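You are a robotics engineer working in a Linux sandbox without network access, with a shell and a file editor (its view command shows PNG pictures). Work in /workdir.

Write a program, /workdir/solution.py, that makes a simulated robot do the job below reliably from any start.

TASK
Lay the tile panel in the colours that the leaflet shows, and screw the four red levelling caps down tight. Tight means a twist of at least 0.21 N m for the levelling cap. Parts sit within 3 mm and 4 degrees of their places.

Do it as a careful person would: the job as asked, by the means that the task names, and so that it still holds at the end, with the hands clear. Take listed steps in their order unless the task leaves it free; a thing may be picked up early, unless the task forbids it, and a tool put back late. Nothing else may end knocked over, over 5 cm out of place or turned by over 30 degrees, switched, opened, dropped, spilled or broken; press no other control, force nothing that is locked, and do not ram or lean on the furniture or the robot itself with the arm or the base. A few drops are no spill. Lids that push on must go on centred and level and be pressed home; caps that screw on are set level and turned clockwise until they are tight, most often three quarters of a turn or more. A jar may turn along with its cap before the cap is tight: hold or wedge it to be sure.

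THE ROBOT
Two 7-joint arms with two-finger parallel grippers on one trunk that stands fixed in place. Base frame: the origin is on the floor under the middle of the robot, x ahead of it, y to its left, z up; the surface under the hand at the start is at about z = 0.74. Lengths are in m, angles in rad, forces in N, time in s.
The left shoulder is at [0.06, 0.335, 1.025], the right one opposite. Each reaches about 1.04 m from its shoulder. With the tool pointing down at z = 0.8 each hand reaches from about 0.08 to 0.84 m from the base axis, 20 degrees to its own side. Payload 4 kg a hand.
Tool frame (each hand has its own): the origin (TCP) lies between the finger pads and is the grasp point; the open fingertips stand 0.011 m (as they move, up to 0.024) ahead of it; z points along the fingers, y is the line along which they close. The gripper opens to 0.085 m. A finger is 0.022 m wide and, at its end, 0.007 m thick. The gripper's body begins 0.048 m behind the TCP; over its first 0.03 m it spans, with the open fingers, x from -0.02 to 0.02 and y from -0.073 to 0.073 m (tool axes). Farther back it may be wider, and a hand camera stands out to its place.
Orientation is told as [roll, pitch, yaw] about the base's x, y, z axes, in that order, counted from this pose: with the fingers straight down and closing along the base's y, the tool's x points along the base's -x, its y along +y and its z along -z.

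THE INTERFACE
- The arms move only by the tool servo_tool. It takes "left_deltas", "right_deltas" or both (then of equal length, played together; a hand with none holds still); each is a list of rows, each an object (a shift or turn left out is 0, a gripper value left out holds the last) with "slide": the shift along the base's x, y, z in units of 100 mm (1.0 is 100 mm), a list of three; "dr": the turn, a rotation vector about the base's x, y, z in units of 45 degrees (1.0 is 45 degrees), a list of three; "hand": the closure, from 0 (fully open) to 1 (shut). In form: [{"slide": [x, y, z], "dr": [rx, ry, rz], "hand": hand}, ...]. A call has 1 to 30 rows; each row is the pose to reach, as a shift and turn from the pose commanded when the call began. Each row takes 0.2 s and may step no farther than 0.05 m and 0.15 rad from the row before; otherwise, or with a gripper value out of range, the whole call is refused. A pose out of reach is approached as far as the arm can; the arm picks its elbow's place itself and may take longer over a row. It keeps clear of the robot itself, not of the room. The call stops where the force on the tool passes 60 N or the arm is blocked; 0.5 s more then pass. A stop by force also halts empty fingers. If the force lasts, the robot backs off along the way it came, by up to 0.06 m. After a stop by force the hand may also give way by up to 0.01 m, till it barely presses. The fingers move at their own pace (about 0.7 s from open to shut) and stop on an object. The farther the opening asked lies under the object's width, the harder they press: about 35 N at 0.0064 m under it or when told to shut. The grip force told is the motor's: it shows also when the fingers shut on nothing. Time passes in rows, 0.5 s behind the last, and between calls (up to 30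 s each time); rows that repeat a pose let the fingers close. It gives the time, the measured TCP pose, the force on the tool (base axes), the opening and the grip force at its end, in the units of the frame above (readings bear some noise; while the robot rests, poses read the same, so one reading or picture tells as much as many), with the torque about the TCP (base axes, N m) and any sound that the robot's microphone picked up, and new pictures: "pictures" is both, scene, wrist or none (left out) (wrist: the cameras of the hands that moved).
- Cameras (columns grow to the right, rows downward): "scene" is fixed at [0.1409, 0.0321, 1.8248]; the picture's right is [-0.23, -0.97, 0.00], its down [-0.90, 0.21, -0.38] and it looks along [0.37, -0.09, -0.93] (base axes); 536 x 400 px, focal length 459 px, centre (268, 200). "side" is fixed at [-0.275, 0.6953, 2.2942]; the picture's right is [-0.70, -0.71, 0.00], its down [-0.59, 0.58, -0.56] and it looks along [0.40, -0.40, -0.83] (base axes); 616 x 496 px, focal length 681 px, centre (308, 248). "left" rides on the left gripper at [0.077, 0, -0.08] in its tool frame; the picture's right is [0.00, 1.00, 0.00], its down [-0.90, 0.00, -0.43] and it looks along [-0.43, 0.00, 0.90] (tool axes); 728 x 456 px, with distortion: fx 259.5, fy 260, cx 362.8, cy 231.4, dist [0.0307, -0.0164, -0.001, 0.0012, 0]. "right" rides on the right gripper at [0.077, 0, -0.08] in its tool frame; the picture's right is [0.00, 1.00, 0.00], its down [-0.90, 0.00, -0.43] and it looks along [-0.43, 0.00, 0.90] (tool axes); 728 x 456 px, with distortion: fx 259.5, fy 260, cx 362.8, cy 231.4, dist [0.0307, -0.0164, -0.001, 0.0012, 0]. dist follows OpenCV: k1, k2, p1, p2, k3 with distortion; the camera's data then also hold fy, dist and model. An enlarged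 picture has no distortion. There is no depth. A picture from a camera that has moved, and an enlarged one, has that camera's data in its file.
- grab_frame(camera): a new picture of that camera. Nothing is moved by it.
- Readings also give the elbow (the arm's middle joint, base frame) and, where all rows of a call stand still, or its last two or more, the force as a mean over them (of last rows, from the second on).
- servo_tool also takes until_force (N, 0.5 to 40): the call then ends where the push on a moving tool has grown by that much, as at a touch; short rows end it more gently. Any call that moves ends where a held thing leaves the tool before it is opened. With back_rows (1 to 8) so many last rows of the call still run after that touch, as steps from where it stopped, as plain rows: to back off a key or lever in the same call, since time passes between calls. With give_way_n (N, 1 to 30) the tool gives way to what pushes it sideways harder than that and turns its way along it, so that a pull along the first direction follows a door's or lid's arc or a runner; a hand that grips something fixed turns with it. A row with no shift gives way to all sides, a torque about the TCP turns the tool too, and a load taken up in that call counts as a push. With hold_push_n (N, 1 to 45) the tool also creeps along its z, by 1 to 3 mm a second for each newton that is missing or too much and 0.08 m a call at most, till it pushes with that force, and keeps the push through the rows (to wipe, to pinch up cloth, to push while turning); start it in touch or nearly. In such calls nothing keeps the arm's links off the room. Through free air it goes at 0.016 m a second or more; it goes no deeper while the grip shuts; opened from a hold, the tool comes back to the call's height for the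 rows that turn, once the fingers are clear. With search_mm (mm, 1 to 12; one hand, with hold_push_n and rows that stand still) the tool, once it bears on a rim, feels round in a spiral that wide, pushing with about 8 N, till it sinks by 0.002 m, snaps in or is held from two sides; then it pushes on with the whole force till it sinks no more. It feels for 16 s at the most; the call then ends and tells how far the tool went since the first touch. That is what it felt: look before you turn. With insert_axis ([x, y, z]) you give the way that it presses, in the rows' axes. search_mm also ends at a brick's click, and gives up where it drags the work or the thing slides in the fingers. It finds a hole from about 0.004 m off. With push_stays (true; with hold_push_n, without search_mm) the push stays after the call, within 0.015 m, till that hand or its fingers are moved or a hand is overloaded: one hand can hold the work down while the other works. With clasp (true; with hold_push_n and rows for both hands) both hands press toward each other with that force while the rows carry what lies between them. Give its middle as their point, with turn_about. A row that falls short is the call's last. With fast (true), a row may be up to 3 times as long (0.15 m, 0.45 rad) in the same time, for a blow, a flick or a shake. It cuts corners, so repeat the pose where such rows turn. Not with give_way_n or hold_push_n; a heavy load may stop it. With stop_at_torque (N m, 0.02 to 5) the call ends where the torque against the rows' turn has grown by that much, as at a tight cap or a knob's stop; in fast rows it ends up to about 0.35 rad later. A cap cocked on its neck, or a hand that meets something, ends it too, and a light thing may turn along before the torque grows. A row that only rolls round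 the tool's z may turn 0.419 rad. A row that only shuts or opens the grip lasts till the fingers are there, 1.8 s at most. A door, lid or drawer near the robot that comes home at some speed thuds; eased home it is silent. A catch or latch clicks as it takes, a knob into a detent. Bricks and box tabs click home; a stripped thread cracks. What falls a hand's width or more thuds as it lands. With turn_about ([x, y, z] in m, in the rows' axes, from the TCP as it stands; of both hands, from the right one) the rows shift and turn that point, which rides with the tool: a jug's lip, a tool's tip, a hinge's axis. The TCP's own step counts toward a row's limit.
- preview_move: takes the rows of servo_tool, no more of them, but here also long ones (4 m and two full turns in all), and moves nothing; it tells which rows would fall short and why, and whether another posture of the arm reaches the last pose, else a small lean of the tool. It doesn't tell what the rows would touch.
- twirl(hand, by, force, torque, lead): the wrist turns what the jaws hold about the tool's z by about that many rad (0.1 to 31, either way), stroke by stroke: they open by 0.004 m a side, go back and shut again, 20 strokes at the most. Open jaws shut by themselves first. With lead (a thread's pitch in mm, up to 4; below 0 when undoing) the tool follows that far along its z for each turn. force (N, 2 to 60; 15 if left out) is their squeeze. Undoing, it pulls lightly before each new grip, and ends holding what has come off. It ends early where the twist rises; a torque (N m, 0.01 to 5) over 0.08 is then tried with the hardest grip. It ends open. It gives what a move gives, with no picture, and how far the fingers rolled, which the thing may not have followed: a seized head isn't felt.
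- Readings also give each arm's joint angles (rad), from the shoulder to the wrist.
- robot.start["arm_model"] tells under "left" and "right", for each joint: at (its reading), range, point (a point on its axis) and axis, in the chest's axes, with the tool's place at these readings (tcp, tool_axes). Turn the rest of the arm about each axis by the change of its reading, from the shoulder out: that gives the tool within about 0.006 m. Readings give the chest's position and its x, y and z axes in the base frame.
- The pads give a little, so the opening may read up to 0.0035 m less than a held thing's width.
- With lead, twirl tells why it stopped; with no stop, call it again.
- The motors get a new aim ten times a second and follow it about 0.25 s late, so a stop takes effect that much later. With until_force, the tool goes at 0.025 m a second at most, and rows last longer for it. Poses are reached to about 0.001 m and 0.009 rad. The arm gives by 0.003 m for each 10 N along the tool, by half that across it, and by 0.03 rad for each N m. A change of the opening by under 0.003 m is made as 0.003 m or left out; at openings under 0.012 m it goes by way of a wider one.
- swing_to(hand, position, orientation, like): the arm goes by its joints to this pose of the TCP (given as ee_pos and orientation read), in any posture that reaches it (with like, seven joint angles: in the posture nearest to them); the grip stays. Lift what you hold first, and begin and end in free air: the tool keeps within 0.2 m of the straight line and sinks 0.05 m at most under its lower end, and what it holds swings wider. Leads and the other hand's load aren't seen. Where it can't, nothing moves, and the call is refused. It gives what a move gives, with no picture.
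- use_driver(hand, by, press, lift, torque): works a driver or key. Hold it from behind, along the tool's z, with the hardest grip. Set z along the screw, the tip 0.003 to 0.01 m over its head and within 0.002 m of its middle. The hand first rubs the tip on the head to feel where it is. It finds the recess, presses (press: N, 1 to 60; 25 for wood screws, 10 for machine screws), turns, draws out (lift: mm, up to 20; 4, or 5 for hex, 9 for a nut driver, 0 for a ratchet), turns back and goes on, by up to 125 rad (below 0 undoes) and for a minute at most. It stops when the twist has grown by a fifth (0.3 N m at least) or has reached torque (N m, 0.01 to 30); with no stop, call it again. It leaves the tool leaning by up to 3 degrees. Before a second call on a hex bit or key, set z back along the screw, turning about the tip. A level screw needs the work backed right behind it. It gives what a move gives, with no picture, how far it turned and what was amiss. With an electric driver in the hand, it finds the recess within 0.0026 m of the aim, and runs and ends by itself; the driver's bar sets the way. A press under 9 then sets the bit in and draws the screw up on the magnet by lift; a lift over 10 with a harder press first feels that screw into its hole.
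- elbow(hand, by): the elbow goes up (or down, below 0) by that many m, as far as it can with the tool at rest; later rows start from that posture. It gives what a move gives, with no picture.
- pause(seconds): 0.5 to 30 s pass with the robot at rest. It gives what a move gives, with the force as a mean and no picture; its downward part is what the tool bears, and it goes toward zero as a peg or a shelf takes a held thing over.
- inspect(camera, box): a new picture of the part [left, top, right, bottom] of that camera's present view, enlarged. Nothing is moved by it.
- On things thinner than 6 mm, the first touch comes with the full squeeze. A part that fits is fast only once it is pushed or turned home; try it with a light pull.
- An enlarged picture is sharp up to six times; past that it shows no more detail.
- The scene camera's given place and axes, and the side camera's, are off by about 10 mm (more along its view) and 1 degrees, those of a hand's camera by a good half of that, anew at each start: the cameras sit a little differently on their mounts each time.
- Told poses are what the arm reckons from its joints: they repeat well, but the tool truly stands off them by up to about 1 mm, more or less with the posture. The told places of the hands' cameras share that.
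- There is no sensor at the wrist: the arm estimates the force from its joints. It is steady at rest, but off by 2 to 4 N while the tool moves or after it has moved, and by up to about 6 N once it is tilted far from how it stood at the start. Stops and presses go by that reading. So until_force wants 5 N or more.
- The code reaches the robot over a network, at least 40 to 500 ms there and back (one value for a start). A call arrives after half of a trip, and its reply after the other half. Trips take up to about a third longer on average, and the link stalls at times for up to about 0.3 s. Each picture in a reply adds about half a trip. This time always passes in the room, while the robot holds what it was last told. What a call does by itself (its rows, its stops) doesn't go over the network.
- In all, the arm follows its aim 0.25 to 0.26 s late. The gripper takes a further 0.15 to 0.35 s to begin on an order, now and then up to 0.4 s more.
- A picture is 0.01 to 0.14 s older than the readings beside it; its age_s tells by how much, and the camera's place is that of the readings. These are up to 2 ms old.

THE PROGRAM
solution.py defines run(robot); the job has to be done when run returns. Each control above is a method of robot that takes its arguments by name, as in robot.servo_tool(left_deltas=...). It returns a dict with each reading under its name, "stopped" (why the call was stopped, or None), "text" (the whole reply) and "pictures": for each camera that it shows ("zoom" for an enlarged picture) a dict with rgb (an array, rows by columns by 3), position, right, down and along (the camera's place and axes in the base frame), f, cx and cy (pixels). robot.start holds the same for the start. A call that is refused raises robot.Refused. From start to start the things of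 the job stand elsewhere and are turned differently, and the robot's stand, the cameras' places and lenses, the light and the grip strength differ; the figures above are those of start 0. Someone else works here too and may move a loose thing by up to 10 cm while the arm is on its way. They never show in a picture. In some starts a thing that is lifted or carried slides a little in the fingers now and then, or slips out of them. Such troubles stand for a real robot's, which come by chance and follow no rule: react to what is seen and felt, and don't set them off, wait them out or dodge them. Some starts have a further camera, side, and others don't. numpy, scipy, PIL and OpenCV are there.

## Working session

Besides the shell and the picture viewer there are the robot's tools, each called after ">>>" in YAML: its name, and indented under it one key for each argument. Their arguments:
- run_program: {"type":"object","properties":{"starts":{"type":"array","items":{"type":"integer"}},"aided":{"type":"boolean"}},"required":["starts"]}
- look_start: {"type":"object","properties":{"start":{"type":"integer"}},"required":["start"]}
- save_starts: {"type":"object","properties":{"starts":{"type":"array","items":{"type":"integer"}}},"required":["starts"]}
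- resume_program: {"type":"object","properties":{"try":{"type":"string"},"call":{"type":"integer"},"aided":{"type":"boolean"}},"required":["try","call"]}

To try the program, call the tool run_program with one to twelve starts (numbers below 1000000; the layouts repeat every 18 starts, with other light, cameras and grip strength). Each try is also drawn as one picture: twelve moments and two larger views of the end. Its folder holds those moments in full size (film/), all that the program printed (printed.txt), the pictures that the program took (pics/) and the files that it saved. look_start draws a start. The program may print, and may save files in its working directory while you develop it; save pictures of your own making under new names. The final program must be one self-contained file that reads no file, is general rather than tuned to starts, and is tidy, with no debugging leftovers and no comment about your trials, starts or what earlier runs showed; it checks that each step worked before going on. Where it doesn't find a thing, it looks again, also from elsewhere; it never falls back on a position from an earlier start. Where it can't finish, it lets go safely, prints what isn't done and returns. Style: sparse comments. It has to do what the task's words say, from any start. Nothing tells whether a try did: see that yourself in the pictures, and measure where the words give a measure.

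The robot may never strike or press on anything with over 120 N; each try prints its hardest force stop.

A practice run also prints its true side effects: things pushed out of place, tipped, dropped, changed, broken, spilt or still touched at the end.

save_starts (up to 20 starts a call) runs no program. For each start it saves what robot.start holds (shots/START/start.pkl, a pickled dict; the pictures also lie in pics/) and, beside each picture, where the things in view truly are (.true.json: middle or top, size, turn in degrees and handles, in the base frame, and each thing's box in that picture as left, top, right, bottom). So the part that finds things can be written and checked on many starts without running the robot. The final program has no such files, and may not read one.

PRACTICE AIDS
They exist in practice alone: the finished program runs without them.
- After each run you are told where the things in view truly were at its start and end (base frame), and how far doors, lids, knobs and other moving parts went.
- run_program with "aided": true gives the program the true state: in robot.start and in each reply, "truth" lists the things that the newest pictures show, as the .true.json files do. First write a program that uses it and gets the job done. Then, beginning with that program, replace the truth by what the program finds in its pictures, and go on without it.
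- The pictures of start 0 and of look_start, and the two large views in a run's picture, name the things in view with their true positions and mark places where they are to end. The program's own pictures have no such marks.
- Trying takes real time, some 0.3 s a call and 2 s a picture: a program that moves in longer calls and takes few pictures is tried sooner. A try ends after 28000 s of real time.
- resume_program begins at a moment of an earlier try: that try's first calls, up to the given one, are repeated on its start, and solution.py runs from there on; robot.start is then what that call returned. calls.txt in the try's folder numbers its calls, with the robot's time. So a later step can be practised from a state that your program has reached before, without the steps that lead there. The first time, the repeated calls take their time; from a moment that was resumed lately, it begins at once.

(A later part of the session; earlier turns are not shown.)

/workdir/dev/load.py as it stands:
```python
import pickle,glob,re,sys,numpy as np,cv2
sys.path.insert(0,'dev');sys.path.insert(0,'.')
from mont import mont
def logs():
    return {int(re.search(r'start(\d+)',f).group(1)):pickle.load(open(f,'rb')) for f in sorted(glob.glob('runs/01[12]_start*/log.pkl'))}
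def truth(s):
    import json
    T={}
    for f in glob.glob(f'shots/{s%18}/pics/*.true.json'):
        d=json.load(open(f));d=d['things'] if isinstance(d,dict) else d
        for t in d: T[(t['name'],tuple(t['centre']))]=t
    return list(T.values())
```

```bash
cd /workdir && cat src/f_job.py
```

```text
def grips(part):
    """Poses that the part may take in the hand."""
    if part.shape == 'cap':
        return [at(z=0.012 - fingertip(part.girth))]
    offsets = (0, -0.01, 0.01, -0.02, 0.02, -0.035, 0.035)
    return [at(x, 0, 0.005 - fingertip(part.girth)) for x in offsets if abs(x) < part.size[0] / 2 - 0.02]


def hand_poses(part, grip):
    count = 12 if part.shape == 'cap' else 2
    return [part.pose @ at(yaw=2 * np.pi * k / count) @ np.linalg.inv(grip) for k in range(count)]


def finger_room(hand, opening, things):
    """How far the fingertips stay from those of the things that stand higher than they do."""
    sides = np.outer((-1, 1), opening / 2 + np.array([0, 0.004, 0.008])).ravel()
    tips = apply(hand, box(np.linspace(-0.011, 0.011, 5), sides, (-fingertip(opening),)))
    return min([thing.clearance(tips).min() for thing in things if thing.top()[:, 2].max() > tips[:, 2].min() + 0.002], default=1)


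def strain(arm, hand, reach):
    """Zero for an easy pose, more near the arm's limits or the leaflet, infinite beyond them."""
    roll, stretch, room = abs(arm.roll_at(hand)), arm.stretch(hand), arm.room(hand)
    if roll > 2.6 or stretch > reach or room < 0.015:
        return np.inf
    return max(roll - 2.1, 0) + 30 * max(stretch - 0.705, 0) + 20 * max(0.045 - room, 0)


class Job:
    def __init__(self, robot):
        self.robot = robot
        self.arms = [Arm(robot, 'left'), Arm(robot, 'right')]
        self.table, self.board, self.leaflet, self.bare = TABLE_Z, None, None, None
        self.goals, self.laid, self.loose, self.failed = [], [], [], []

    def use(self, arm):
        for other in self.arms:
            if other is not arm:
                other.park()

    def studs(self, board):
        return [Part(None, 'stud', board @ at(u, v, STUD_TOP)) for u, v in STUDS]

    def things(self):
        """Everything that a finger could land on."""
        fixed = [Part(None, 'board', self.board)] + self.studs(self.board) + [part.within(self.board) for part in self.laid]
        return fixed + self.loose

    def on_board(self, part):
        return Part(None, 'board', self.board).clearance(part.pose[:3, 3]) <= 0

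    def carry_height(self, arm):
        """The tool's height at which what it holds clears everything on the table."""
        if arm.held is None:
            return self.table + PLATE_TOP + 0.075
        lowest = min(apply(arm.aim, arm.held.cover().points)[:, 2].min(), arm.aim[2, 3] - 0.025)
        return arm.aim[2, 3] - lowest + self.table + PLATE_TOP + (0.05 if arm.held.shape == 'cap' else HOVER)

    # Looking

    def overlook(self, arm, x, aside):
        return arm.look(at(x, aside * arm.side, self.table + 0.29, arm.side * np.pi / 2), FULL_OPENING)

    def spot_board(self, view, around, radius, hiding=()):
        rough = find_board(view, around, radius, [part for part in self.laid if part.shape != 'cap'], hiding)
        return view.fit(board_solids(self.laid), rough, (0.01, 0.01, 0.01, 0.02, 0.02, 0.03), 0.003, hiding)

    def follow_board(self, view, hiding=()):
        """Refine the board's pose. False if the picture does not show it where it was."""
        guess = at(*self.board[:2, 3], self.table + PLATE_TOP, yaw_of(self.board))
        pose, share = view.fit(board_solids(self.laid), guess, (0.003, 0.003, 0.0003, 0.001, 0.001, 0.02), 0.002, hiding)
        if share > 0.45:
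            self.board = pose
        return share > 0.45

    def refind_board(self, arm):
        """Look for the board from higher up."""
        for x, y in ((0, 0), (-0.06, 0.08), (-0.06, -0.08)):
            spot = self.reachable(arm, self.board[:2, 3] + (x, y), 0.62)
            view = arm.look(arm.rolled((*spot, self.table + 0.22), arm.side * (1 - 10 * y)))
            hiding = [arm.held.within(view.hand).cover()] if arm.held else []
            pose, share = self.spot_board(view, self.board, 0.14, hiding)
            if share > 0.4:
                self.board = pose
                if self.follow_board(view, hiding):
                    return view
        raise Stuck('the backer board was not found')

    @staticmethod
    def reachable(arm, spot, reach):
        away = spot - arm.shoulder[:2]
        return arm.shoulder[:2] + away * min(1, reach / np.linalg.norm(away))

    def calibrate(self, arm):
        """Find the board, and from several views of it the true place of the hand's camera. Returns the overview."""
        for x, y in ((0.55, 0.02), (0.6, 0.1), (0.5, -0.06), (0.55, 0.02)):
            overview = self.overlook(arm, x, y)
            pose, share = self.spot_board(overview, at(x + 0.03, y * arm.side, self.table + PLATE_TOP), 0.22)
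            if share < 0.4:
                continue
            rgb, seen = overview.overhead(pose, (0.1, 0.06), 0.002)
            cast = np.median(rgb[seen], axis=0) * arm.cast
            arm.cast = np.float32(cast / cast.mean())
            views, poses = [overview], [pose]
            spot = (*self.reachable(arm, pose[:2, 3], 0.6), self.table + 0.12)
            for roll, lean, toward in ((2.3, 0.3, -0.8), (0.9, -0.3, -0.8), (-0.6, 0.3, 0.8), (-2.1, -0.3, 0.8)):
                toward += arm.bearing(at(*spot))
                view = arm.look(leaning(arm.rolled(spot, roll), lean * np.array([-np.sin(toward), np.cos(toward), 0])))
                pose, share = self.spot_board(view, poses[0], 0.03)
                if share > 0.4:
                    views.append(view)
                    poses.append(pose)
            if len(views) > 3:
                told = arm.mount
                arm.mount, self.board = calibrate(views, poses)
                if abs(self.board[2, 3] - PLATE_TOP - TABLE_Z) < 0.02:
                    self.table = self.board[2, 3] - PLATE_TOP
                    if all(self.follow_board(view) for view in views[::-1]):
                        return overview
                arm.mount = told
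        raise Stuck('the backer board was not found')

    def read_leaflet(self, arm):
        for x, y in ((0.58, 0.08), (0.55, -0.04), (0.6, 0.16), (0.5, 0.05)):
            view = arm.look(leaning(at(x, y, self.table + 0.31), (0, -0.6, 0)))
            outline = find_leaflet(view, self.board)
            if outline is None:
                continue
            self.leaflet = outline
            for each in self.arms:
                each.leaflet = outline
            where = view.pixels(apply(np.linalg.inv(view.camera), np.c_[outline, np.full(len(outline), self.table)]))
            corners = np.clip([where.min(0) - 12, where.max(0) + 12], 0, view.shape[::-1])
            colours = read_pattern(self.robot.inspect(camera=arm.name, box=corners.astype(int).ravel().tolist())['pictures']['zoom'])
            if colours:
                tiles = [Part(colour, shape, at(u, v, SIZES[shape][2])) for colour, (shape, u, v) in zip(colours, SEATS)]
                caps = [Part('red', 'cap', at(u, v, SIZES['long'][2] + SIZES['cap'][2])) for u, v in STUDS]
                self.goals = tiles + caps
                return
        raise Stuck('the leaflet could not be read')

    def parts_in(self, view):
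        """The loose parts in a picture, the nearest to the camera first."""
        laid, plate = [part.within(self.board) for part in self.laid], self.table + PLATE_TOP
        parts = [part for part in find_parts(view, (self.table, self.table + SUPPLY_TOP), laid) if not self.on_board(part)]
        if Part(None, 'board', self.board).clearance(view.hand[:3, 3]) < 0.12:
            levels = (plate, plate + SPACER_TOP, plate + SIZES['long'][2])
            parts += [part for part in find_parts(view, levels, laid)
                      if self.on_board(part) and not any(part.overlaps(other) for other in parts)]
        return [part for part in parts if any(arm.stretch(part.pose) < 0.85 for arm in self.arms) and part.pose[0, 3] > 0.22
                and cv2.pointPolygonTest(self.leaflet, tuple(part.pose[:2, 3]), True) < -0.01]

    def note(self, view):
        """Bring the list of loose parts up to date with a picture."""
        found = self.parts_in(view)
        gone = [part for part in self.loose if apart(part.pose, view.hand) < 0.1 and view.shows(part.top()) > 0.7]
        self.loose = found + [part for part in self.loose if part not in gone and not any(part.overlaps(new) for new in found)]

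    def take_stock(self, views):
        sightings = [(apart(part.pose, view.camera), part) for view in views for part in self.parts_in(view)]
        self.loose = []
        for _, part in sorted(sightings, key=lambda sighting: sighting[0]):
            if not any(part.overlaps(other) for other in self.loose):
                self.loose.append(part)

    def survey(self, shift):
        """Look over the whole table again, each time from somewhat different places."""
        views = []
        for arm in self.arms:
            self.use(arm)
            views += [self.overlook(arm, 0.53 + shift, y) for y in (0.44, 0.24, 0.02)]
            if not self.follow_board(views[-1]):
                self.refind_board(arm)
        self.take_stock(views)

    def prepare(self):
        views = []
        for arm in self.arms[::-1]:
            views += [self.overlook(arm, x, y) for x, y in ((0.6, 0.24), (0.55, 0.42))]
            arm.park()
        for arm in self.arms[::-1]:
            self.use(arm)
            views.append(self.calibrate(arm))
        self.read_leaflet(self.arms[0])
        self.bare = bare_table(views[-2:], at(*MAP_MIDDLE, self.table), MAP_HALF, MAP_STEP)
        self.take_stock(views)

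    # Planning

    def seat_options(self, arm, goal, grip, board):
        """The hand's poses that put a part held in this grip into its place, each with its cost."""
        options, studs = [], self.studs(board)
        hands = hand_poses(goal.placed(levelled(board @ goal.pose)), grip)
        for hand in hands:
            cost = strain(arm, hand, 0.715) + 2 * tilt_of(hand) + (np.inf if tilt_of(hand) > 0.25 else 0)
            if goal.shape == 'cap':
                cost += 0.3 * abs(arm.side * arm.roll_at(hand) + 1.9) + (np.inf if min(map(arm.room, hands)) < 0.015 else 0)
            else:
                room = finger_room(hand, goal.girth + 0.002, studs)
                cost += 0.05 * abs(arm.roll_at(hand) - arm.roll()) + (np.inf if room < 0.002 else 100 * max(0.006 - room, 0))
            options.append((cost, hand))
        return options

    def seat_cost(self, arm, goal, grip, board):
        return min(cost for cost, _ in self.seat_options(arm, goal, grip, board))

    def seat_pose(self, arm, goal):
        cost, hand = min(self.seat_options(arm, goal, arm.held.pose, self.board), key=lambda option: option[0])
        return hand if np.isfinite(cost) else None

    def plan(self, goal, parts, arms):
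        """The easiest way to take a part for this place: arm, part, the hand's pose and its opening. Or None."""
        options = []
        for arm, grip in itertools.product(arms, grips(goal)):
            onward = min(self.seat_cost(arm, goal, grip, self.board), 4) + 6 * abs(grip[0, 3] + 0.003)
            for part in filter(goal.like, parts):
                others = [thing for thing in self.things() if thing is not part and apart(thing.pose, part.pose) < 0.3]
                for hand in hand_poses(part, grip):
                    cost = onward + strain(arm, hand, 0.765) + 0.05 * abs(arm.roll_at(hand) - arm.roll())
                    if not np.isfinite(cost):
                        continue
                    room, gap = max((min(gap, finger_room(hand, part.girth + 2 * gap, others)), gap)
                                    for gap in (0.007, 0.005, 0.003, 0.002))
                    cost += 300 * max(0.004 - room, 0) + 6 * (room < 0.0005) + 5 * abs(hand[2, 1]) - 20 * self.on_board(part)
                    cost += 100 * max(self.table + 0.065 - apply(hand, HAND_OUTLINE)[:, 2].min(), 0)
                    cost += sum(1.5 for tried in self.failed if abs(tried - hand).max() < 0.2 and apart(tried, hand) < 0.007)
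                    options.append((cost, arm, part, hand, part.girth + 2 * gap))
        return min(options, key=lambda option: option[0])[1:] if options else None

    def free_spots(self, part, arms):
        """Poses on the table with room for the part and for fingers, the best first."""
        xs, ys = (m + np.arange(-round(h / MAP_STEP), round(h / MAP_STEP) + 1) * MAP_STEP for m, h in zip(MAP_MIDDLE, MAP_HALF))
        grid = np.stack(np.broadcast_arrays(xs, ys[:, None], self.table), -1)
        blocked = np.float32(~self.bare + 20 * sum(thing.clearance(grid) < 0.003 for thing in self.things()))
        far = sum(np.maximum(np.linalg.norm(grid[..., :2] - arm.shoulder[:2], axis=-1) - 0.69, 0) for arm in arms)
        offsets = np.arange(-35, 36) * MAP_STEP
        around = np.stack(np.broadcast_arrays(offsets, offsets[:, None], 0.0), -1)
        spots = []
        for yaw in np.arange(12) * np.pi / 12:
            distance = part.placed(at(yaw=yaw)).clearance(around)
            kernel = np.float32((distance < 0.006) + (distance < 0.016) + 0.03 * (distance < 0.035))
            costs = cv2.filter2D(blocked, -1, kernel / kernel.sum(), borderType=cv2.BORDER_REPLICATE)
            costs = (costs + 5 * far + 0.1 * abs(grid[..., 1]))[::3, ::3]
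            for index in np.argsort(costs, axis=None)[:15]:
                spots.append((costs.flat[index], at(*grid[::3, ::3].reshape(-1, 3)[index] + (0, 0, part.size[2]), yaw)))
        return [pose for _, pose in sorted(spots, key=lambda spot: spot[0])]

    # Handling

    def fetch(self, goal):
        """Get a part for this place into a hand. Returns that arm."""
        surveys = iter((0.0, 0.05, -0.05))
        for _ in range(12):
            plan = self.plan(goal, self.loose, self.arms)
            if plan is None:
                shift = next(surveys, None)
                if shift is None:
                    break
                self.survey(shift)
                continue
            arm, part, hand, _ = plan
            self.use(arm)
            self.note(arm.look(at(*part.pose[:2, 3], self.table + 0.1 + 0.02 * self.on_board(part), yaw_of(hand)), FULL_OPENING))
            near = [other for other in self.loose if apart(other.pose, part.pose) < 0.02 and other.like(goal) and other is not part]
            if near:
                plan = self.plan(goal, near, [arm])
                if plan and self.pick(*plan):
                    return arm
            else:
                self.loose = [other for other in self.loose if other is not part]
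                self.note(arm.look(at(*self.reachable(arm, part.pose[:2, 3], 0.64), self.table + 0.22, yaw_of(hand))))
        raise Stuck(f'no {goal} could be picked up')

    def pick(self, arm, part, hand, opening):
        hand = arm.eased(hand)
        above = hand @ at(z=0.022 if part.shape == 'cap' else 0.016)
        arm.move(transform(above[:3, :3], (*above[:2, 3], max(arm.aim[2, 3], above[2, 3]))), opening)
        arm.move(above)
        if arm.lower(hand, 0.003) < 0.003:
            arm.grip(part.girth - SQUEEZE)
            if abs(arm.width() - part.girth) < 0.004:
                seen = np.linalg.inv(arm.measured()) @ part.pose
                arm.held = part.placed(nudge([seen[0, 3], 0, seen[2, 3], 0, np.arctan2(seen[0, 2], seen[2, 2]), 0]))
                self.loose.remove(part)
                arm.lift(self.carry_height(arm))
                arm.held = fit_held(arm.look(), arm.held)
                return True
            arm.grip(max(opening, arm.width() + 0.004))
        self.failed.append(hand)
        arm.lift(self.carry_height(arm))
        return False

    def release(self, arm):
        girth, arm.held = arm.held.girth, None
        arm.grip(girth + 0.004)
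        arm.lift(self.carry_height(arm))

    def set_down(self, arm, goal):
        """Put the held part on the table, where the arm that reaches its place can take it afresh."""
        taker = min(self.arms, key=lambda each: min(self.seat_cost(each, goal, grip, self.board) for grip in grips(goal)))
        for spot in self.free_spots(arm.held, (arm, taker)):
            part = goal.placed(spot)
            hand = min(hand_poses(part, arm.held.pose), key=lambda pose: strain(arm, pose, 0.76) + 0.1 * abs(arm.roll_at(pose) - arm.roll()))
            if strain(arm, hand, 0.76) == np.inf or any(apart(tried, hand) < 0.03 for tried in self.failed):
                continue
            arm.move(raised(hand, self.carry_height(arm) - hand[2, 3]))
            arm.move(raised(hand, 0.03))
            if arm.lower(arm.eased(raised(hand, -0.003)), 0.006) < 0.015:
                self.loose.append(arm.held.within(arm.measured()))
                self.release(arm)
                return
            self.failed.append(hand)
            arm.lift(self.carry_height(arm))
        raise Stuck(f'there is no room to hand over the {goal}')

    def hover(self, arm, goal):
        """Line the held part up over its place. Returns the hand's pose with the part seated, or None."""
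        hand = self.seat_pose(arm, goal)
        for _ in range(5):
            if hand is None:
                return None
            view = arm.look(raised(hand, HOVER))
            arm.held = fit_held(view, arm.held)
            found = self.follow_board(view, [arm.held.within(view.hand).cover()])
            if not found:
                self.refind_board(arm)
            before, hand = hand, self.seat_pose(arm, goal)
            if found and hand is not None and apart(before, hand) < 0.006 and abs(before - hand).max() < 0.05:
                return hand
        return None

    def put_in(self, arm, goal):
        """Lower the held part into its place. False if it is still in the hand."""
        for attempt in range(3):
            hand = self.hover(arm, goal)
            if hand is None:
                break
            beside = [np.sign(goal.pose[1, 3] - v) for u, v in STUDS if 0 < goal.clearance([u, v, 0]) < 0.003]
            arm.move(at(*self.board[:2, 1] * 0.0015 * sum(beside)) @ raised(hand, HOVER - 0.004))
            if goal.shape == 'cap':
                if arm.lower(hand, 0.01) < 0.01:
                    self.screw(arm)
                    return True
            elif arm.lower(raised(hand, -0.002), 0.009) < 0.01:
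                self.release(arm)
                return True
            arm.lift(self.carry_height(arm))
        return False

    def screw(self, arm):
        """Run the cap down in long strokes of the wrist, then tighten it."""
        cap, arm.held = arm.held.within(arm.aim), None
        axis, left = cap.pose[:3, 3] - cap.pose[:3, 2] * 0.02, FREE_TURNS * 2 * np.pi
        height = cap.pose[2, 3] - grips(cap)[0][2, 3]
        while True:
            angle = min(2.3 - arm.side * arm.roll(), left)
            stopped = arm.spin(axis, -angle, PITCH, stop_at_torque=TORQUE)
            left, height = left - angle, height - angle * PITCH / (2 * np.pi)
            arm.grip(cap.girth + 0.012)
            arm.follow(steps(arm.aim, at(*axis[:2], height, yaw_of(arm.aim))))
            arm.spin(axis, np.floor((arm.side * arm.roll() + 2.3) / LOBE) * LOBE, 0)
            if stopped or left < 0.01:
                break
            arm.grip(cap.girth - SQUEEZE)
        for _ in range(3):
            stopped = arm.call('twirl', hand=arm.name, by=12, force=15, torque=TORQUE, lead=PITCH * 1000)
            arm.aim = arm.measured()
            if stopped:
                break
        self.tight = 'twist' in (stopped or '')
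        arm.lift(self.carry_height(arm))

    def seated(self, view, goal):
        """Whether the picture shows the part in its place."""
        expected = goal.within(self.board)
        found = fit_part(view, expected, [expected.pose[2, 3] - goal.size[2]])
        off = np.linalg.inv(expected.pose) @ found.pose
        turned = 0 if goal.shape == 'cap' else abs(yaw_of(off))
        return found.share > 0.45 and np.linalg.norm(off[:3, 3]) < 0.0025 and max(turned, tilt_of(off)) < 0.05

    def install(self, goal):
        for _ in range(8):
            try:
                arm = self.fetch(goal)
                if not self.put_in(arm, goal):
                    self.set_down(arm, goal)
                    continue
                view = arm.look()
                if not self.follow_board(view, [goal.within(self.board).cover()]):
                    view = self.refind_board(arm)
                if self.seated(view, goal) and (goal.shape != 'cap' or self.tight):
                    self.laid.append(goal)
                    self.failed = []
                    return
            except Dropped as drop:
                arm, = drop.args
                arm.held = None
                arm.lift(self.carry_height(arm))
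            self.note(arm.look(at(*self.reachable(arm, arm.aim[:2, 3], 0.68), self.table + 0.2, yaw_of(arm.aim)), FULL_OPENING))
        raise Stuck(f'the {goal} would not go into its place')

    # Moving the board

    def pull_near(self):
        """Pull the board by its batten till an arm reaches every place. Returns the shift."""
        axes = np.vstack([self.board[:3, :2].T, -self.board[:3, :2].T])
        toward = axes[np.argmin(axes[:, 0])] * (1, 1, 0)
        for distance in np.arange(0, 0.15, 0.01):
            board = at(*toward * distance) @ self.board
            if all(any(self.seat_cost(arm, goal, grip, board) < 2 for arm in self.arms for grip in grips(goal)) for goal in self.goals):
                break
        else:
            raise Stuck('the board is out of reach')
        if distance == 0:
            return np.zeros(3)
        shift = toward * (distance + 0.008)
        holds = [at(u, BATTEN_Y, BATTEN_TOP - 0.0035 + fingertip(BATTEN_WIDTH), yaw) for u in (0, -0.066, 0.066, -0.15, 0.15) for yaw in (0, np.pi)]
        arm, hold = min(itertools.product(self.arms, holds),
                        key=lambda pair: strain(pair[0], self.board @ pair[1], 0.75) + 3 * abs(pair[1][0, 3]))
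        self.use(arm)
        for _ in range(3):
            if not self.follow_board(arm.look(raised(levelled(self.board @ hold), 0.055), BATTEN_WIDTH + 0.012)):
                self.refind_board(arm)
                continue
            hand = arm.eased(levelled(self.board @ hold))
            arm.move(raised(hand, 0.015))
            arm.lower(hand, 0.002)
            arm.grip(0)
            gripped = abs(arm.width() - BATTEN_WIDTH) < 0.004
            if gripped:
                arm.follow(steps(arm.aim, at(*shift) @ arm.aim, 0.005))
                self.board = at(*(arm.measured() - hand)[:2, 3]) @ self.board
            arm.grip(BATTEN_WIDTH + 0.012)
            arm.lift(self.carry_height(arm))
            if gripped:
                self.refind_board(arm)
                return shift
        raise Stuck('the board could not be pulled within reach')

    def push_back(self, shift):
        """Push the board back to where it stood, with the open fingers against its near edge."""
        distance = np.linalg.norm(shift)
        if distance < 0.025:
            return
        away = -shift / distance
        depth = abs(self.board[:3, :2].T @ away) @ PLATE_HALF
        spot = self.board[:3, 3] - away * (depth + 0.025)
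        hands = [at(*spot[:2], self.table + 0.008 + fingertip(FULL_OPENING), np.arctan2(away[1], away[0]) + yaw) for yaw in (0, np.pi)]
        arm, hand = min(itertools.product(self.arms, hands), key=lambda pair: strain(pair[0], at(*-shift) @ pair[1], 0.75))
        self.use(arm)
        arm.move(raised(hand, 0.08), FULL_OPENING)
        arm.move(raised(hand, 0.025))
        if arm.lower(hand, 0.006) < 0.006:
            arm.follow(steps(arm.aim, at(*-shift) @ arm.aim, 0.005), until_force=35)
            self.board = at(*(arm.measured() - hand)[:2, 3] - away[:2] * 0.014) @ self.board
            arm.move(at(*away * -0.012) @ arm.aim)
        arm.lift(self.carry_height(arm))
        self.refind_board(arm)

    # The whole job

    def review(self):
        """Look the panel over and strike off what is not in its place. True if all is well."""
        doubtful = list(self.laid)
        for arm in sorted(self.arms, key=lambda each: apart(each.aim, self.board)):
            self.use(arm)
            for u, roll in ((-0.07, 1.5), (0.07, 1.5), (0, -1.5)):
                spot = self.reachable(arm, apply(self.board, (u, 0, 0))[:2], 0.68)
                view = arm.look(arm.rolled((*spot, self.table + 0.17), roll), FULL_OPENING)
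                if not self.follow_board(view):
                    view = self.refind_board(arm)
                doubtful = [part for part in doubtful if not self.seated(view, part)]
                if not doubtful:
                    return True
        self.laid = [part for part in self.laid if part not in doubtful]
        self.note(view)
        return False

    def work(self):
        self.prepare()
        shift = self.pull_near()
        for goals in (self.goals[:len(SEATS)], self.goals):
            for _ in range(3):
                for goal in goals:
                    if goal not in self.laid:
                        self.install(goal)
                if self.review():
                    break
        self.push_back(shift)

    def stand_clear(self):
        for arm in self.arms:
            if arm.held:
                part, arm.held = arm.held, None
                arm.lower(raised(arm.aim, self.table + 0.02 - arm.aim[2, 3]), 0.2)
                arm.grip(part.girth + 0.006)
            arm.lift(self.carry_height(arm))
            arm.park()


def run(robot):
    job = Job(robot)
    try:
        job.work()
    except (Stuck, robot.Refused) as trouble:
        print(f'Stopped: {trouble}.')
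    job.stand_clear()
    missing = [str(goal) for goal in job.goals if goal not in job.laid]
    if missing or not job.goals:
        print('Not done:', ', '.join(missing) or 'the whole panel')
    else:
        print('The panel is laid and its four caps are tight.')
```

```bash
cd /workdir && cat dev/dbg.py dev/rl.py; ls runs dev; head -c 3000 tl.txt
```

```text
# ---- development wrapper
import pickle, time, traceback
np.set_printoptions(suppress=True, linewidth=200)
LOG, J = [], {}
def say(*a):
    line = '%6.1f ' % J['job'].clock + ' '.join(str(x) for x in a)
    J['f'].write(line + '\n'); J['f'].flush()
def p6(p): return '[%.4f %.4f %.4f y%.3f t%.3f]' % (*p[:3, 3], yaw_of(p), tilt_of(p))
def d6(a, b):
    d = np.linalg.inv(a) @ b
    return np.r_[d[:3, 3] * 1000, Rotation.from_matrix(d[:3, :3]).as_rotvec() * 1000].round(1)
def patch(cls, name):
    def deco(f):
        old = getattr(cls, name)
        setattr(cls, name, lambda self, *a, **k: f(old, self, *a, **k))
    return deco
@patch(Arm, 'call')
def _(old, self, tool, **k):
    r = old(self, tool, **k); J['job'].clock = self.reading['clock']; J['n'] += 1
    extra = {x: v for x, v in self.reading.items() if not x.startswith(('left_', 'right_', 'chest', 'left joints', 'right joints')) and x not in ('stopped', 'text', 'clock', 'pictures', 'truth')}
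    extra = {x: v for x, v in extra.items() if not x.startswith('stopped')}
    if r or extra: say('   call', tool, self.name, 'touch' if 'changed by as much' in str(r) else r, str(extra)[:260] if extra else '', 'F', np.round(self.reading[self.name + '_force'], 0), 'w %.4f' % self.width())
    return r
@patch(Arm, 'look')
def _(old, self, goal=None, opening=None):
    if goal is not None: self.move(goal, opening)
    r = self.robot.grab_frame(camera=self.name); pic = r['pictures'][self.name]; J['n'] += 1
    view = View(pic, self); job = J['job']; J['truth'] = r.get('truth')
    small = dict(pic); small['rgb'] = cv2.imencode('.png', pic['rgb'])[1]
    who = [f.name for f in traceback.extract_stack() if f.name not in ('_', '<lambda>')][-1]
    rec = dict(i=len(LOG), who=who, hand=self.name, pic=small, read={k: v for k, v in self.reading.items() if k.startswith(self.name)}, truth=r.get('truth'),
               mount=self.mount, cast=self.cast, board=job.board, table=job.table, leaflet=job.leaflet, call=J['n'],
               laid=[(p.colour, p.shape, p.pose) for p in job.laid], held=self.held and (self.held.colour, self.held.shape, self.held.pose))
    LOG.append(rec); pickle.dump(rec, J['v']); J['v'].flush()
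    say(' view', rec['i'], who, self.name, p6(self.measured()), 'q7 %.2f' % self.roll(), 'res', (self.measured() - self.aim)[:3, 3].round(4) * 1000, 'call', J['n'])
    return view
@patch(Arm, 'lower')
def _(old, self, goal, early):
    r = old(self, goal, early); say('  lower ends %.1f mm above' % (r * 1000)); return r
@patch(Job, 'spot_board')
def _(old, self, *a):
    r = old(self, *a); say('  spot_board', p6(r[0]), round(r[1], 2)); return r
@patch(Job, 'follow_board')
def _(old, self, view, hiding=()):
    b = self.board; r = old(self, view, hiding); say('  board', r, round(J['share'], 2), d6(b, self.board)); return r
@patch(View, 'fit')
def _(old, self, *a):
    r = old(self, *a); J['share'] = r[1]; return r
@patch(Job, 'calibrate')
def _(old, self, arm):
    m = arm.mount; r = old(self, arm); say('mount', arm.name, d6(m, arm.mount), arm.cast.round(2), p6(self.board)); return r
def brief(parts): return '; '.join('%s %s %.3f %.3f %.3f t%.0f q%.2f' % (p.colour[0], p.shape[0], *p.pose[:3, 3], np.degrees(tilt_of(p.pose)), p.share) for p in parts)
@patch(Job, 'take_stock')
def _(old, self, views):
    old(self, views); say('stock', len(self.loose), brief(self.loose))
@patch(Job, 'parts_in')
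def _(old, self, view):
    r = old(self, view); say('  sees', brief(r)); return r
@patch(Job, 'pick')
def _(old, self, arm, part, hand, opening):
    say('pick', arm.name, part, p6(part.pose), 'grip', d6(hand, part.pose)[:3], 'open %.3f' % opening, 'stretch %.3f' % arm.stretch(hand))
    r = old(self, arm, part, hand, opening); say('  picked', r, 'w %.4f' % arm.width()); return r
_fh, _fp = fit_held, fit_part
def fit_held(view, part):
    r = _fh(view, part); say('  held', d6(np.eye(4), part.pose), '->', d6(np.eye(4), r.pose), round(r.share, 2)); return r
def fit_part(view, part, levels):
    J['fp'] = _fp(view, part, levels); return J['fp']
@patch(Job, 'seated')
def _(old, self, view, goal):
    r = old(self, view, goal); say('  seated', goal, r, d6(self.board @ goal.pose, J['fp'].pose), round(J['fp'].share, 2)); return r
for _n in ('set_down', 'survey', 'refind_board', 'review', 'pull_near', 'push_back', 'screw'):
    @patch(Job, _n)
    def _(old, self, *a, _n=_n):
        say(_n); r = old(self, *a)
        if _n in ('pull_near', 'review'): say(_n, '->', r)
        return r
@patch(Job, 'install')
def _(old, self, goal):
    say('==== install', goal, goal.pose[:2, 3], 'call', J['n'])
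    return old(self, goal)
@patch(Dropped, '__init__')
def _(old, self, arm):
    old(self, arm); say('!!!! DROPPED', p6(arm.measured()), 'w %.4f' % arm.width()); J['drops'] = J.get('drops', 0) + 1
@patch(Job, '__init__')
def _(old, self, robot):
    old(self, robot); self.clock = 0; J['job'] = self
_run = run
def run(robot):
    J.update(f=open('trace.txt', 'w'), v=open('views.pkl', 'wb'), n=0); t0 = time.time()
    try: _run(robot)
    except Exception: print(traceback.format_exc()[-1500:])
    print('clock %.0f real %.0f views %d drops %d' % (J['job'].clock, time.time() - t0, len(LOG), J.get('drops', 0)))
import sys;sys.path.insert(0,'dev')
from load import *
import time
exec(''.join(open(f).read() for f in sorted(glob.glob('src/*.py'))))
np.set_printoptions(suppress=True,linewidth=170)
def views(run):
    f=open(glob.glob(f'runs/{run}*/views.pkl')[0],'rb');out=[]
    while True:
        try: out.append(pickle.load(f))
        except Exception: return out
class FA(Arm):
    def __init__(s,r):
        s.name=r['hand'];s.side=1 if s.name=='left' else -1;s.reading=r['read'];s.mount=r['mount'];s.cast=r['cast'];s.shoulder=np.array([0.06,0.335*s.side,1.025]);s.aim=s.measured();s.leaflet=r['leaflet'];s.held=None
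        s.lens=r.get('lens',LENS)
LENS=None
def mk(r):
    p=dict(r['pic']);p['rgb']=cv2.imdecode(p['rgb'],1);return View(p,FA(r))
def mkjob(r,v):
    j=Job.__new__(Job);j.board=r['board'];j.table=r['table'];j.leaflet=r['leaflet'];j.laid=[Part(*x) for x in r['laid']];j.loose=[];j.failed=[]
    o=FA(r);o.side*=-1;o.shoulder=o.shoulder*(1,-1,1);j.arms=[v.arm,o];return j
def draw(v,solids,im=None,col=(0,255,255),z=1):
    im=cv2.resize(v.raw,None,fx=z,fy=z,interpolation=cv2.INTER_CUBIC).clip(0,255).astype('u1') if im is None else im
    for c in v.paint(solids)[1][:len(solids)]:
        if len(c)>2: cv2.polylines(im,[np.round(((v.pixels(c)+.5)*z-.5)*16).clip(-1e6,1e6).astype('i4')],True,col,1,cv2.LINE_AA,4)
    return im
def diff(a,b):
    d=np.linalg.inv(a)@b;return np.r_[d[:3,3]*1000,Rotation.from_matrix(d[:3,:3]).as_rotvec()*1000].round(1)
def tparts(r):
    out=[]
    for t in r['truth'] or []:
        n=t['name'].split();sh={'wall':'long','half':'half','border':'border','cap':'cap'}.get(n[1])
        if sh is None: continue
        p=Part('red' if sh=='cap' else n[0],sh,at(*t['centre'][:2],t['centre'][2]+SIZES[sh][2]/2,np.radians(t['yaw'])));p.tilt=t['tilt'];out.append(p)
    return out
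def recal(V):
    """old logs: calibrate afresh with the rigid camera"""
    for h in('left','right'):
        I=[r['i'] for r in V if r['hand']==h and r['who']=='calibrate'];R=[V[i] for i in [I[0]-1]+I]
        R[0]['mount']=None;v0=mk(R[0]);vs=[v0]
        for r in R[1:]: v=mk(r);v.arm=v0.arm;vs.append(v)
        v0.arm.cast=R[-1]['cast'];B=V[20]['board']
        P=[v.fit(board_solids([]),find_board(v,B,0.03,[]),(0.01,0.01,0.01,0.02,0.02,0.03),0.003)[0] for v in vs]
        m,B=calibrate(vs,P)
        for r in V:
            if r['hand']==h: r['mount']=m;r['cast']=v0.arm.cast;r['B']=B
    return V
dev:
013_start0.pkl
013_start3.pkl
ba0.py
base0.py
c1.py
c2.py
cal.pkl
dbg.py
e1.py
e2.py
e3.py
e4.py
e5.py
geo.pkl
geo.py
geo2.pkl
geo2.py
geo3.pkl
geo3.py
geo4.py
lib.py
load.py
mont.py
rl.py
t1.py
t10.py
t11.py
t12.py
t2.py
t3.py
t4.py
t5.py
t6.py
t7.py
t8.py
t9.py

runs:
002_start0
004_start0
005_start0
006_start0
007_start0
008_start0
009_start0
010_start0
011_start108
011_start109
011_start110
011_start111
012_start112
012_start113
012_start114
012_start115
012_start116
012_start117
012_start118
012_start119
012_start120
012_start121
012_start123
012_start125
013_start0
013_start3
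== 0 ['scene', 'right', 'left', 'side'] [0.4398, 0.1328, 1.0759] [0.4486, -0.3069, 1.0936] [0.0002, 0.0002, 1.0248]
    blue border tile [0.566, -0.345, 0.755] [0.14, 0.02, 0.012] -85.0 0 [0.749, 0.761]
    blue border tile [0.613, -0.341, 0.755] [0.14, 0.02, 0.012] -85.0 0 [0.749, 0.761]
    green half tile [0.479, -0.273, 0.755] [0.068, 0.045, 0.012] 7.0 0 [0.749, 0.761]
    green wall tile [0.514, 0.335, 0.755] [0.14, 0.045, 0.012] -97.0 0 [0.749, 0.761]
    green wall tile [0.585, 0.326, 0.755] [0.14, 0.045, 0.012] -97.0 0 [0.749, 0.761]
    levelling cap [0.666, -0.312, 0.761] [0.033, 0.033, 0.025] -85.0 0 [0.749, 0.774]
    levelling cap [0.671, -0.36, 0.761] [0.033, 0.033, 0.025] -85.0 0 [0.749, 0.774]
    levelling cap [0.671, -0.252, 0.761] [0.033, 0.033, 0.025] 24.0 0 [0.749, 0.774]
    levelling cap [0.675, -0.408, 0.761] [0.033, 0.033, 0.025] -85.0 0 [0.749, 0.774]
    long tile board [0.549, 0.33, 0.744] [0.19, 0.3, 0.009] -97.0 0 [0.74, 0.749]
    small tile board [0.549, -0.347, 0.744] [0.19, 0.3, 0.009] -85.0 0 [0.74, 0.749]
    tile backer board [0.535, 0.013, 0.763] [0.324, 0.216, 0.047] -89.0 0 [0.74, 0.787]
    white half tile [0.51, -0.398, 0.755] [0.068, 0.045, 0.012] -85.0 0 [0.749, 0.761]
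    white wall tile [0.421, 0.418, 0.755] [0.14, 0.045, 0.012] -144.0 0 [0.749, 0.761]
    white wall tile [0.656, 0.317, 0.755] [0.14, 0.045, 0.012] -97.0 0 [0.749, 0.761]
    yellow wall tile [0.429, -0.405, 0.755] [0.14, 0.045, 0.012] 104.0 0 [0.749, 0.761]
== 1 ['scene', 'right', 'left', 'side'] [0.5217, 0.1524, 1.0136] [0.5117, -0.3625, 1.0045] [-0.0, -0.0, 1.0248]
    blue border tile [0.541, -0.35, 0.755] [0.14, 0.02, 0.012] 84.0 0 [0.749, 0.761]
    blue border tile [0.595, -0.28, 0.755] [0.14, 0.02, 0.012] -98.0 0 [0.749, 0.761]
    green half tile [0.496, -0.217, 0.755] [0.068, 0.045, 0.012] -98.0 0 [0.749, 0.761]
    green wall tile [0.515, 0.378, 0.755] [0.14, 0.045, 0.012] -96.0 0 [0.749, 0.761]
    green wall tile [0.587, 0.371, 0.755] [0.14, 0.045, 0.012] -96.0 0 [0.749, 0.761]
    levelling cap [0.639, -0.36, 0.761] [0.033, 0.033, 0.025] -98.0 0 [0.749, 0.774]
    levelling cap [0.646, -0.312, 0.761] [0.033, 0.033, 0.025] -98.0 0 [0.749, 0.774]
    levelling cap [0.653, -0.265, 0.761] [0.033, 0.033, 0.025] -98.0 0 [0.749, 0.774]
    levelling cap [0.656, -0.195, 0.761] [0.033, 0.033, 0.025] -152.0 0 [0.749, 0.774]
    long tile board [0.551, 0.375, 0.744] [0.19, 0.3, 0.009] -96.0 0 [0.74, 0.749]
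    small tile board [0.531, -0.271, 0.744] [0.19, 0.3, 0.009] -98.0 0 [0.74, 0.749]
    tile backer board [0.543, 0.08, 0.763] [0.324, 0.216, 0.047] 167.0 0 [0.74, 0.787]
    white half tile [0.482, -0.312, 0.755] [0.068, 0.045, 0.012] -98.0 0 [0.749, 0.761]
    white wall tile [0.417, 0.328, 0.755] [0.14, 0.045, 0.012] -113.0 0 [0.749, 0.761]
    white wall tile [0.659, 0.364, 0.755] [0.14, 0.045, 0.012] -96.0 0 [0.749, 0.761]
    yellow wall tile [0.417, -0.254, 0.755] [0.14, 0.045, 0.012] -98.0 0 [0.749, 0.761]
== 2 ['scene', '
```

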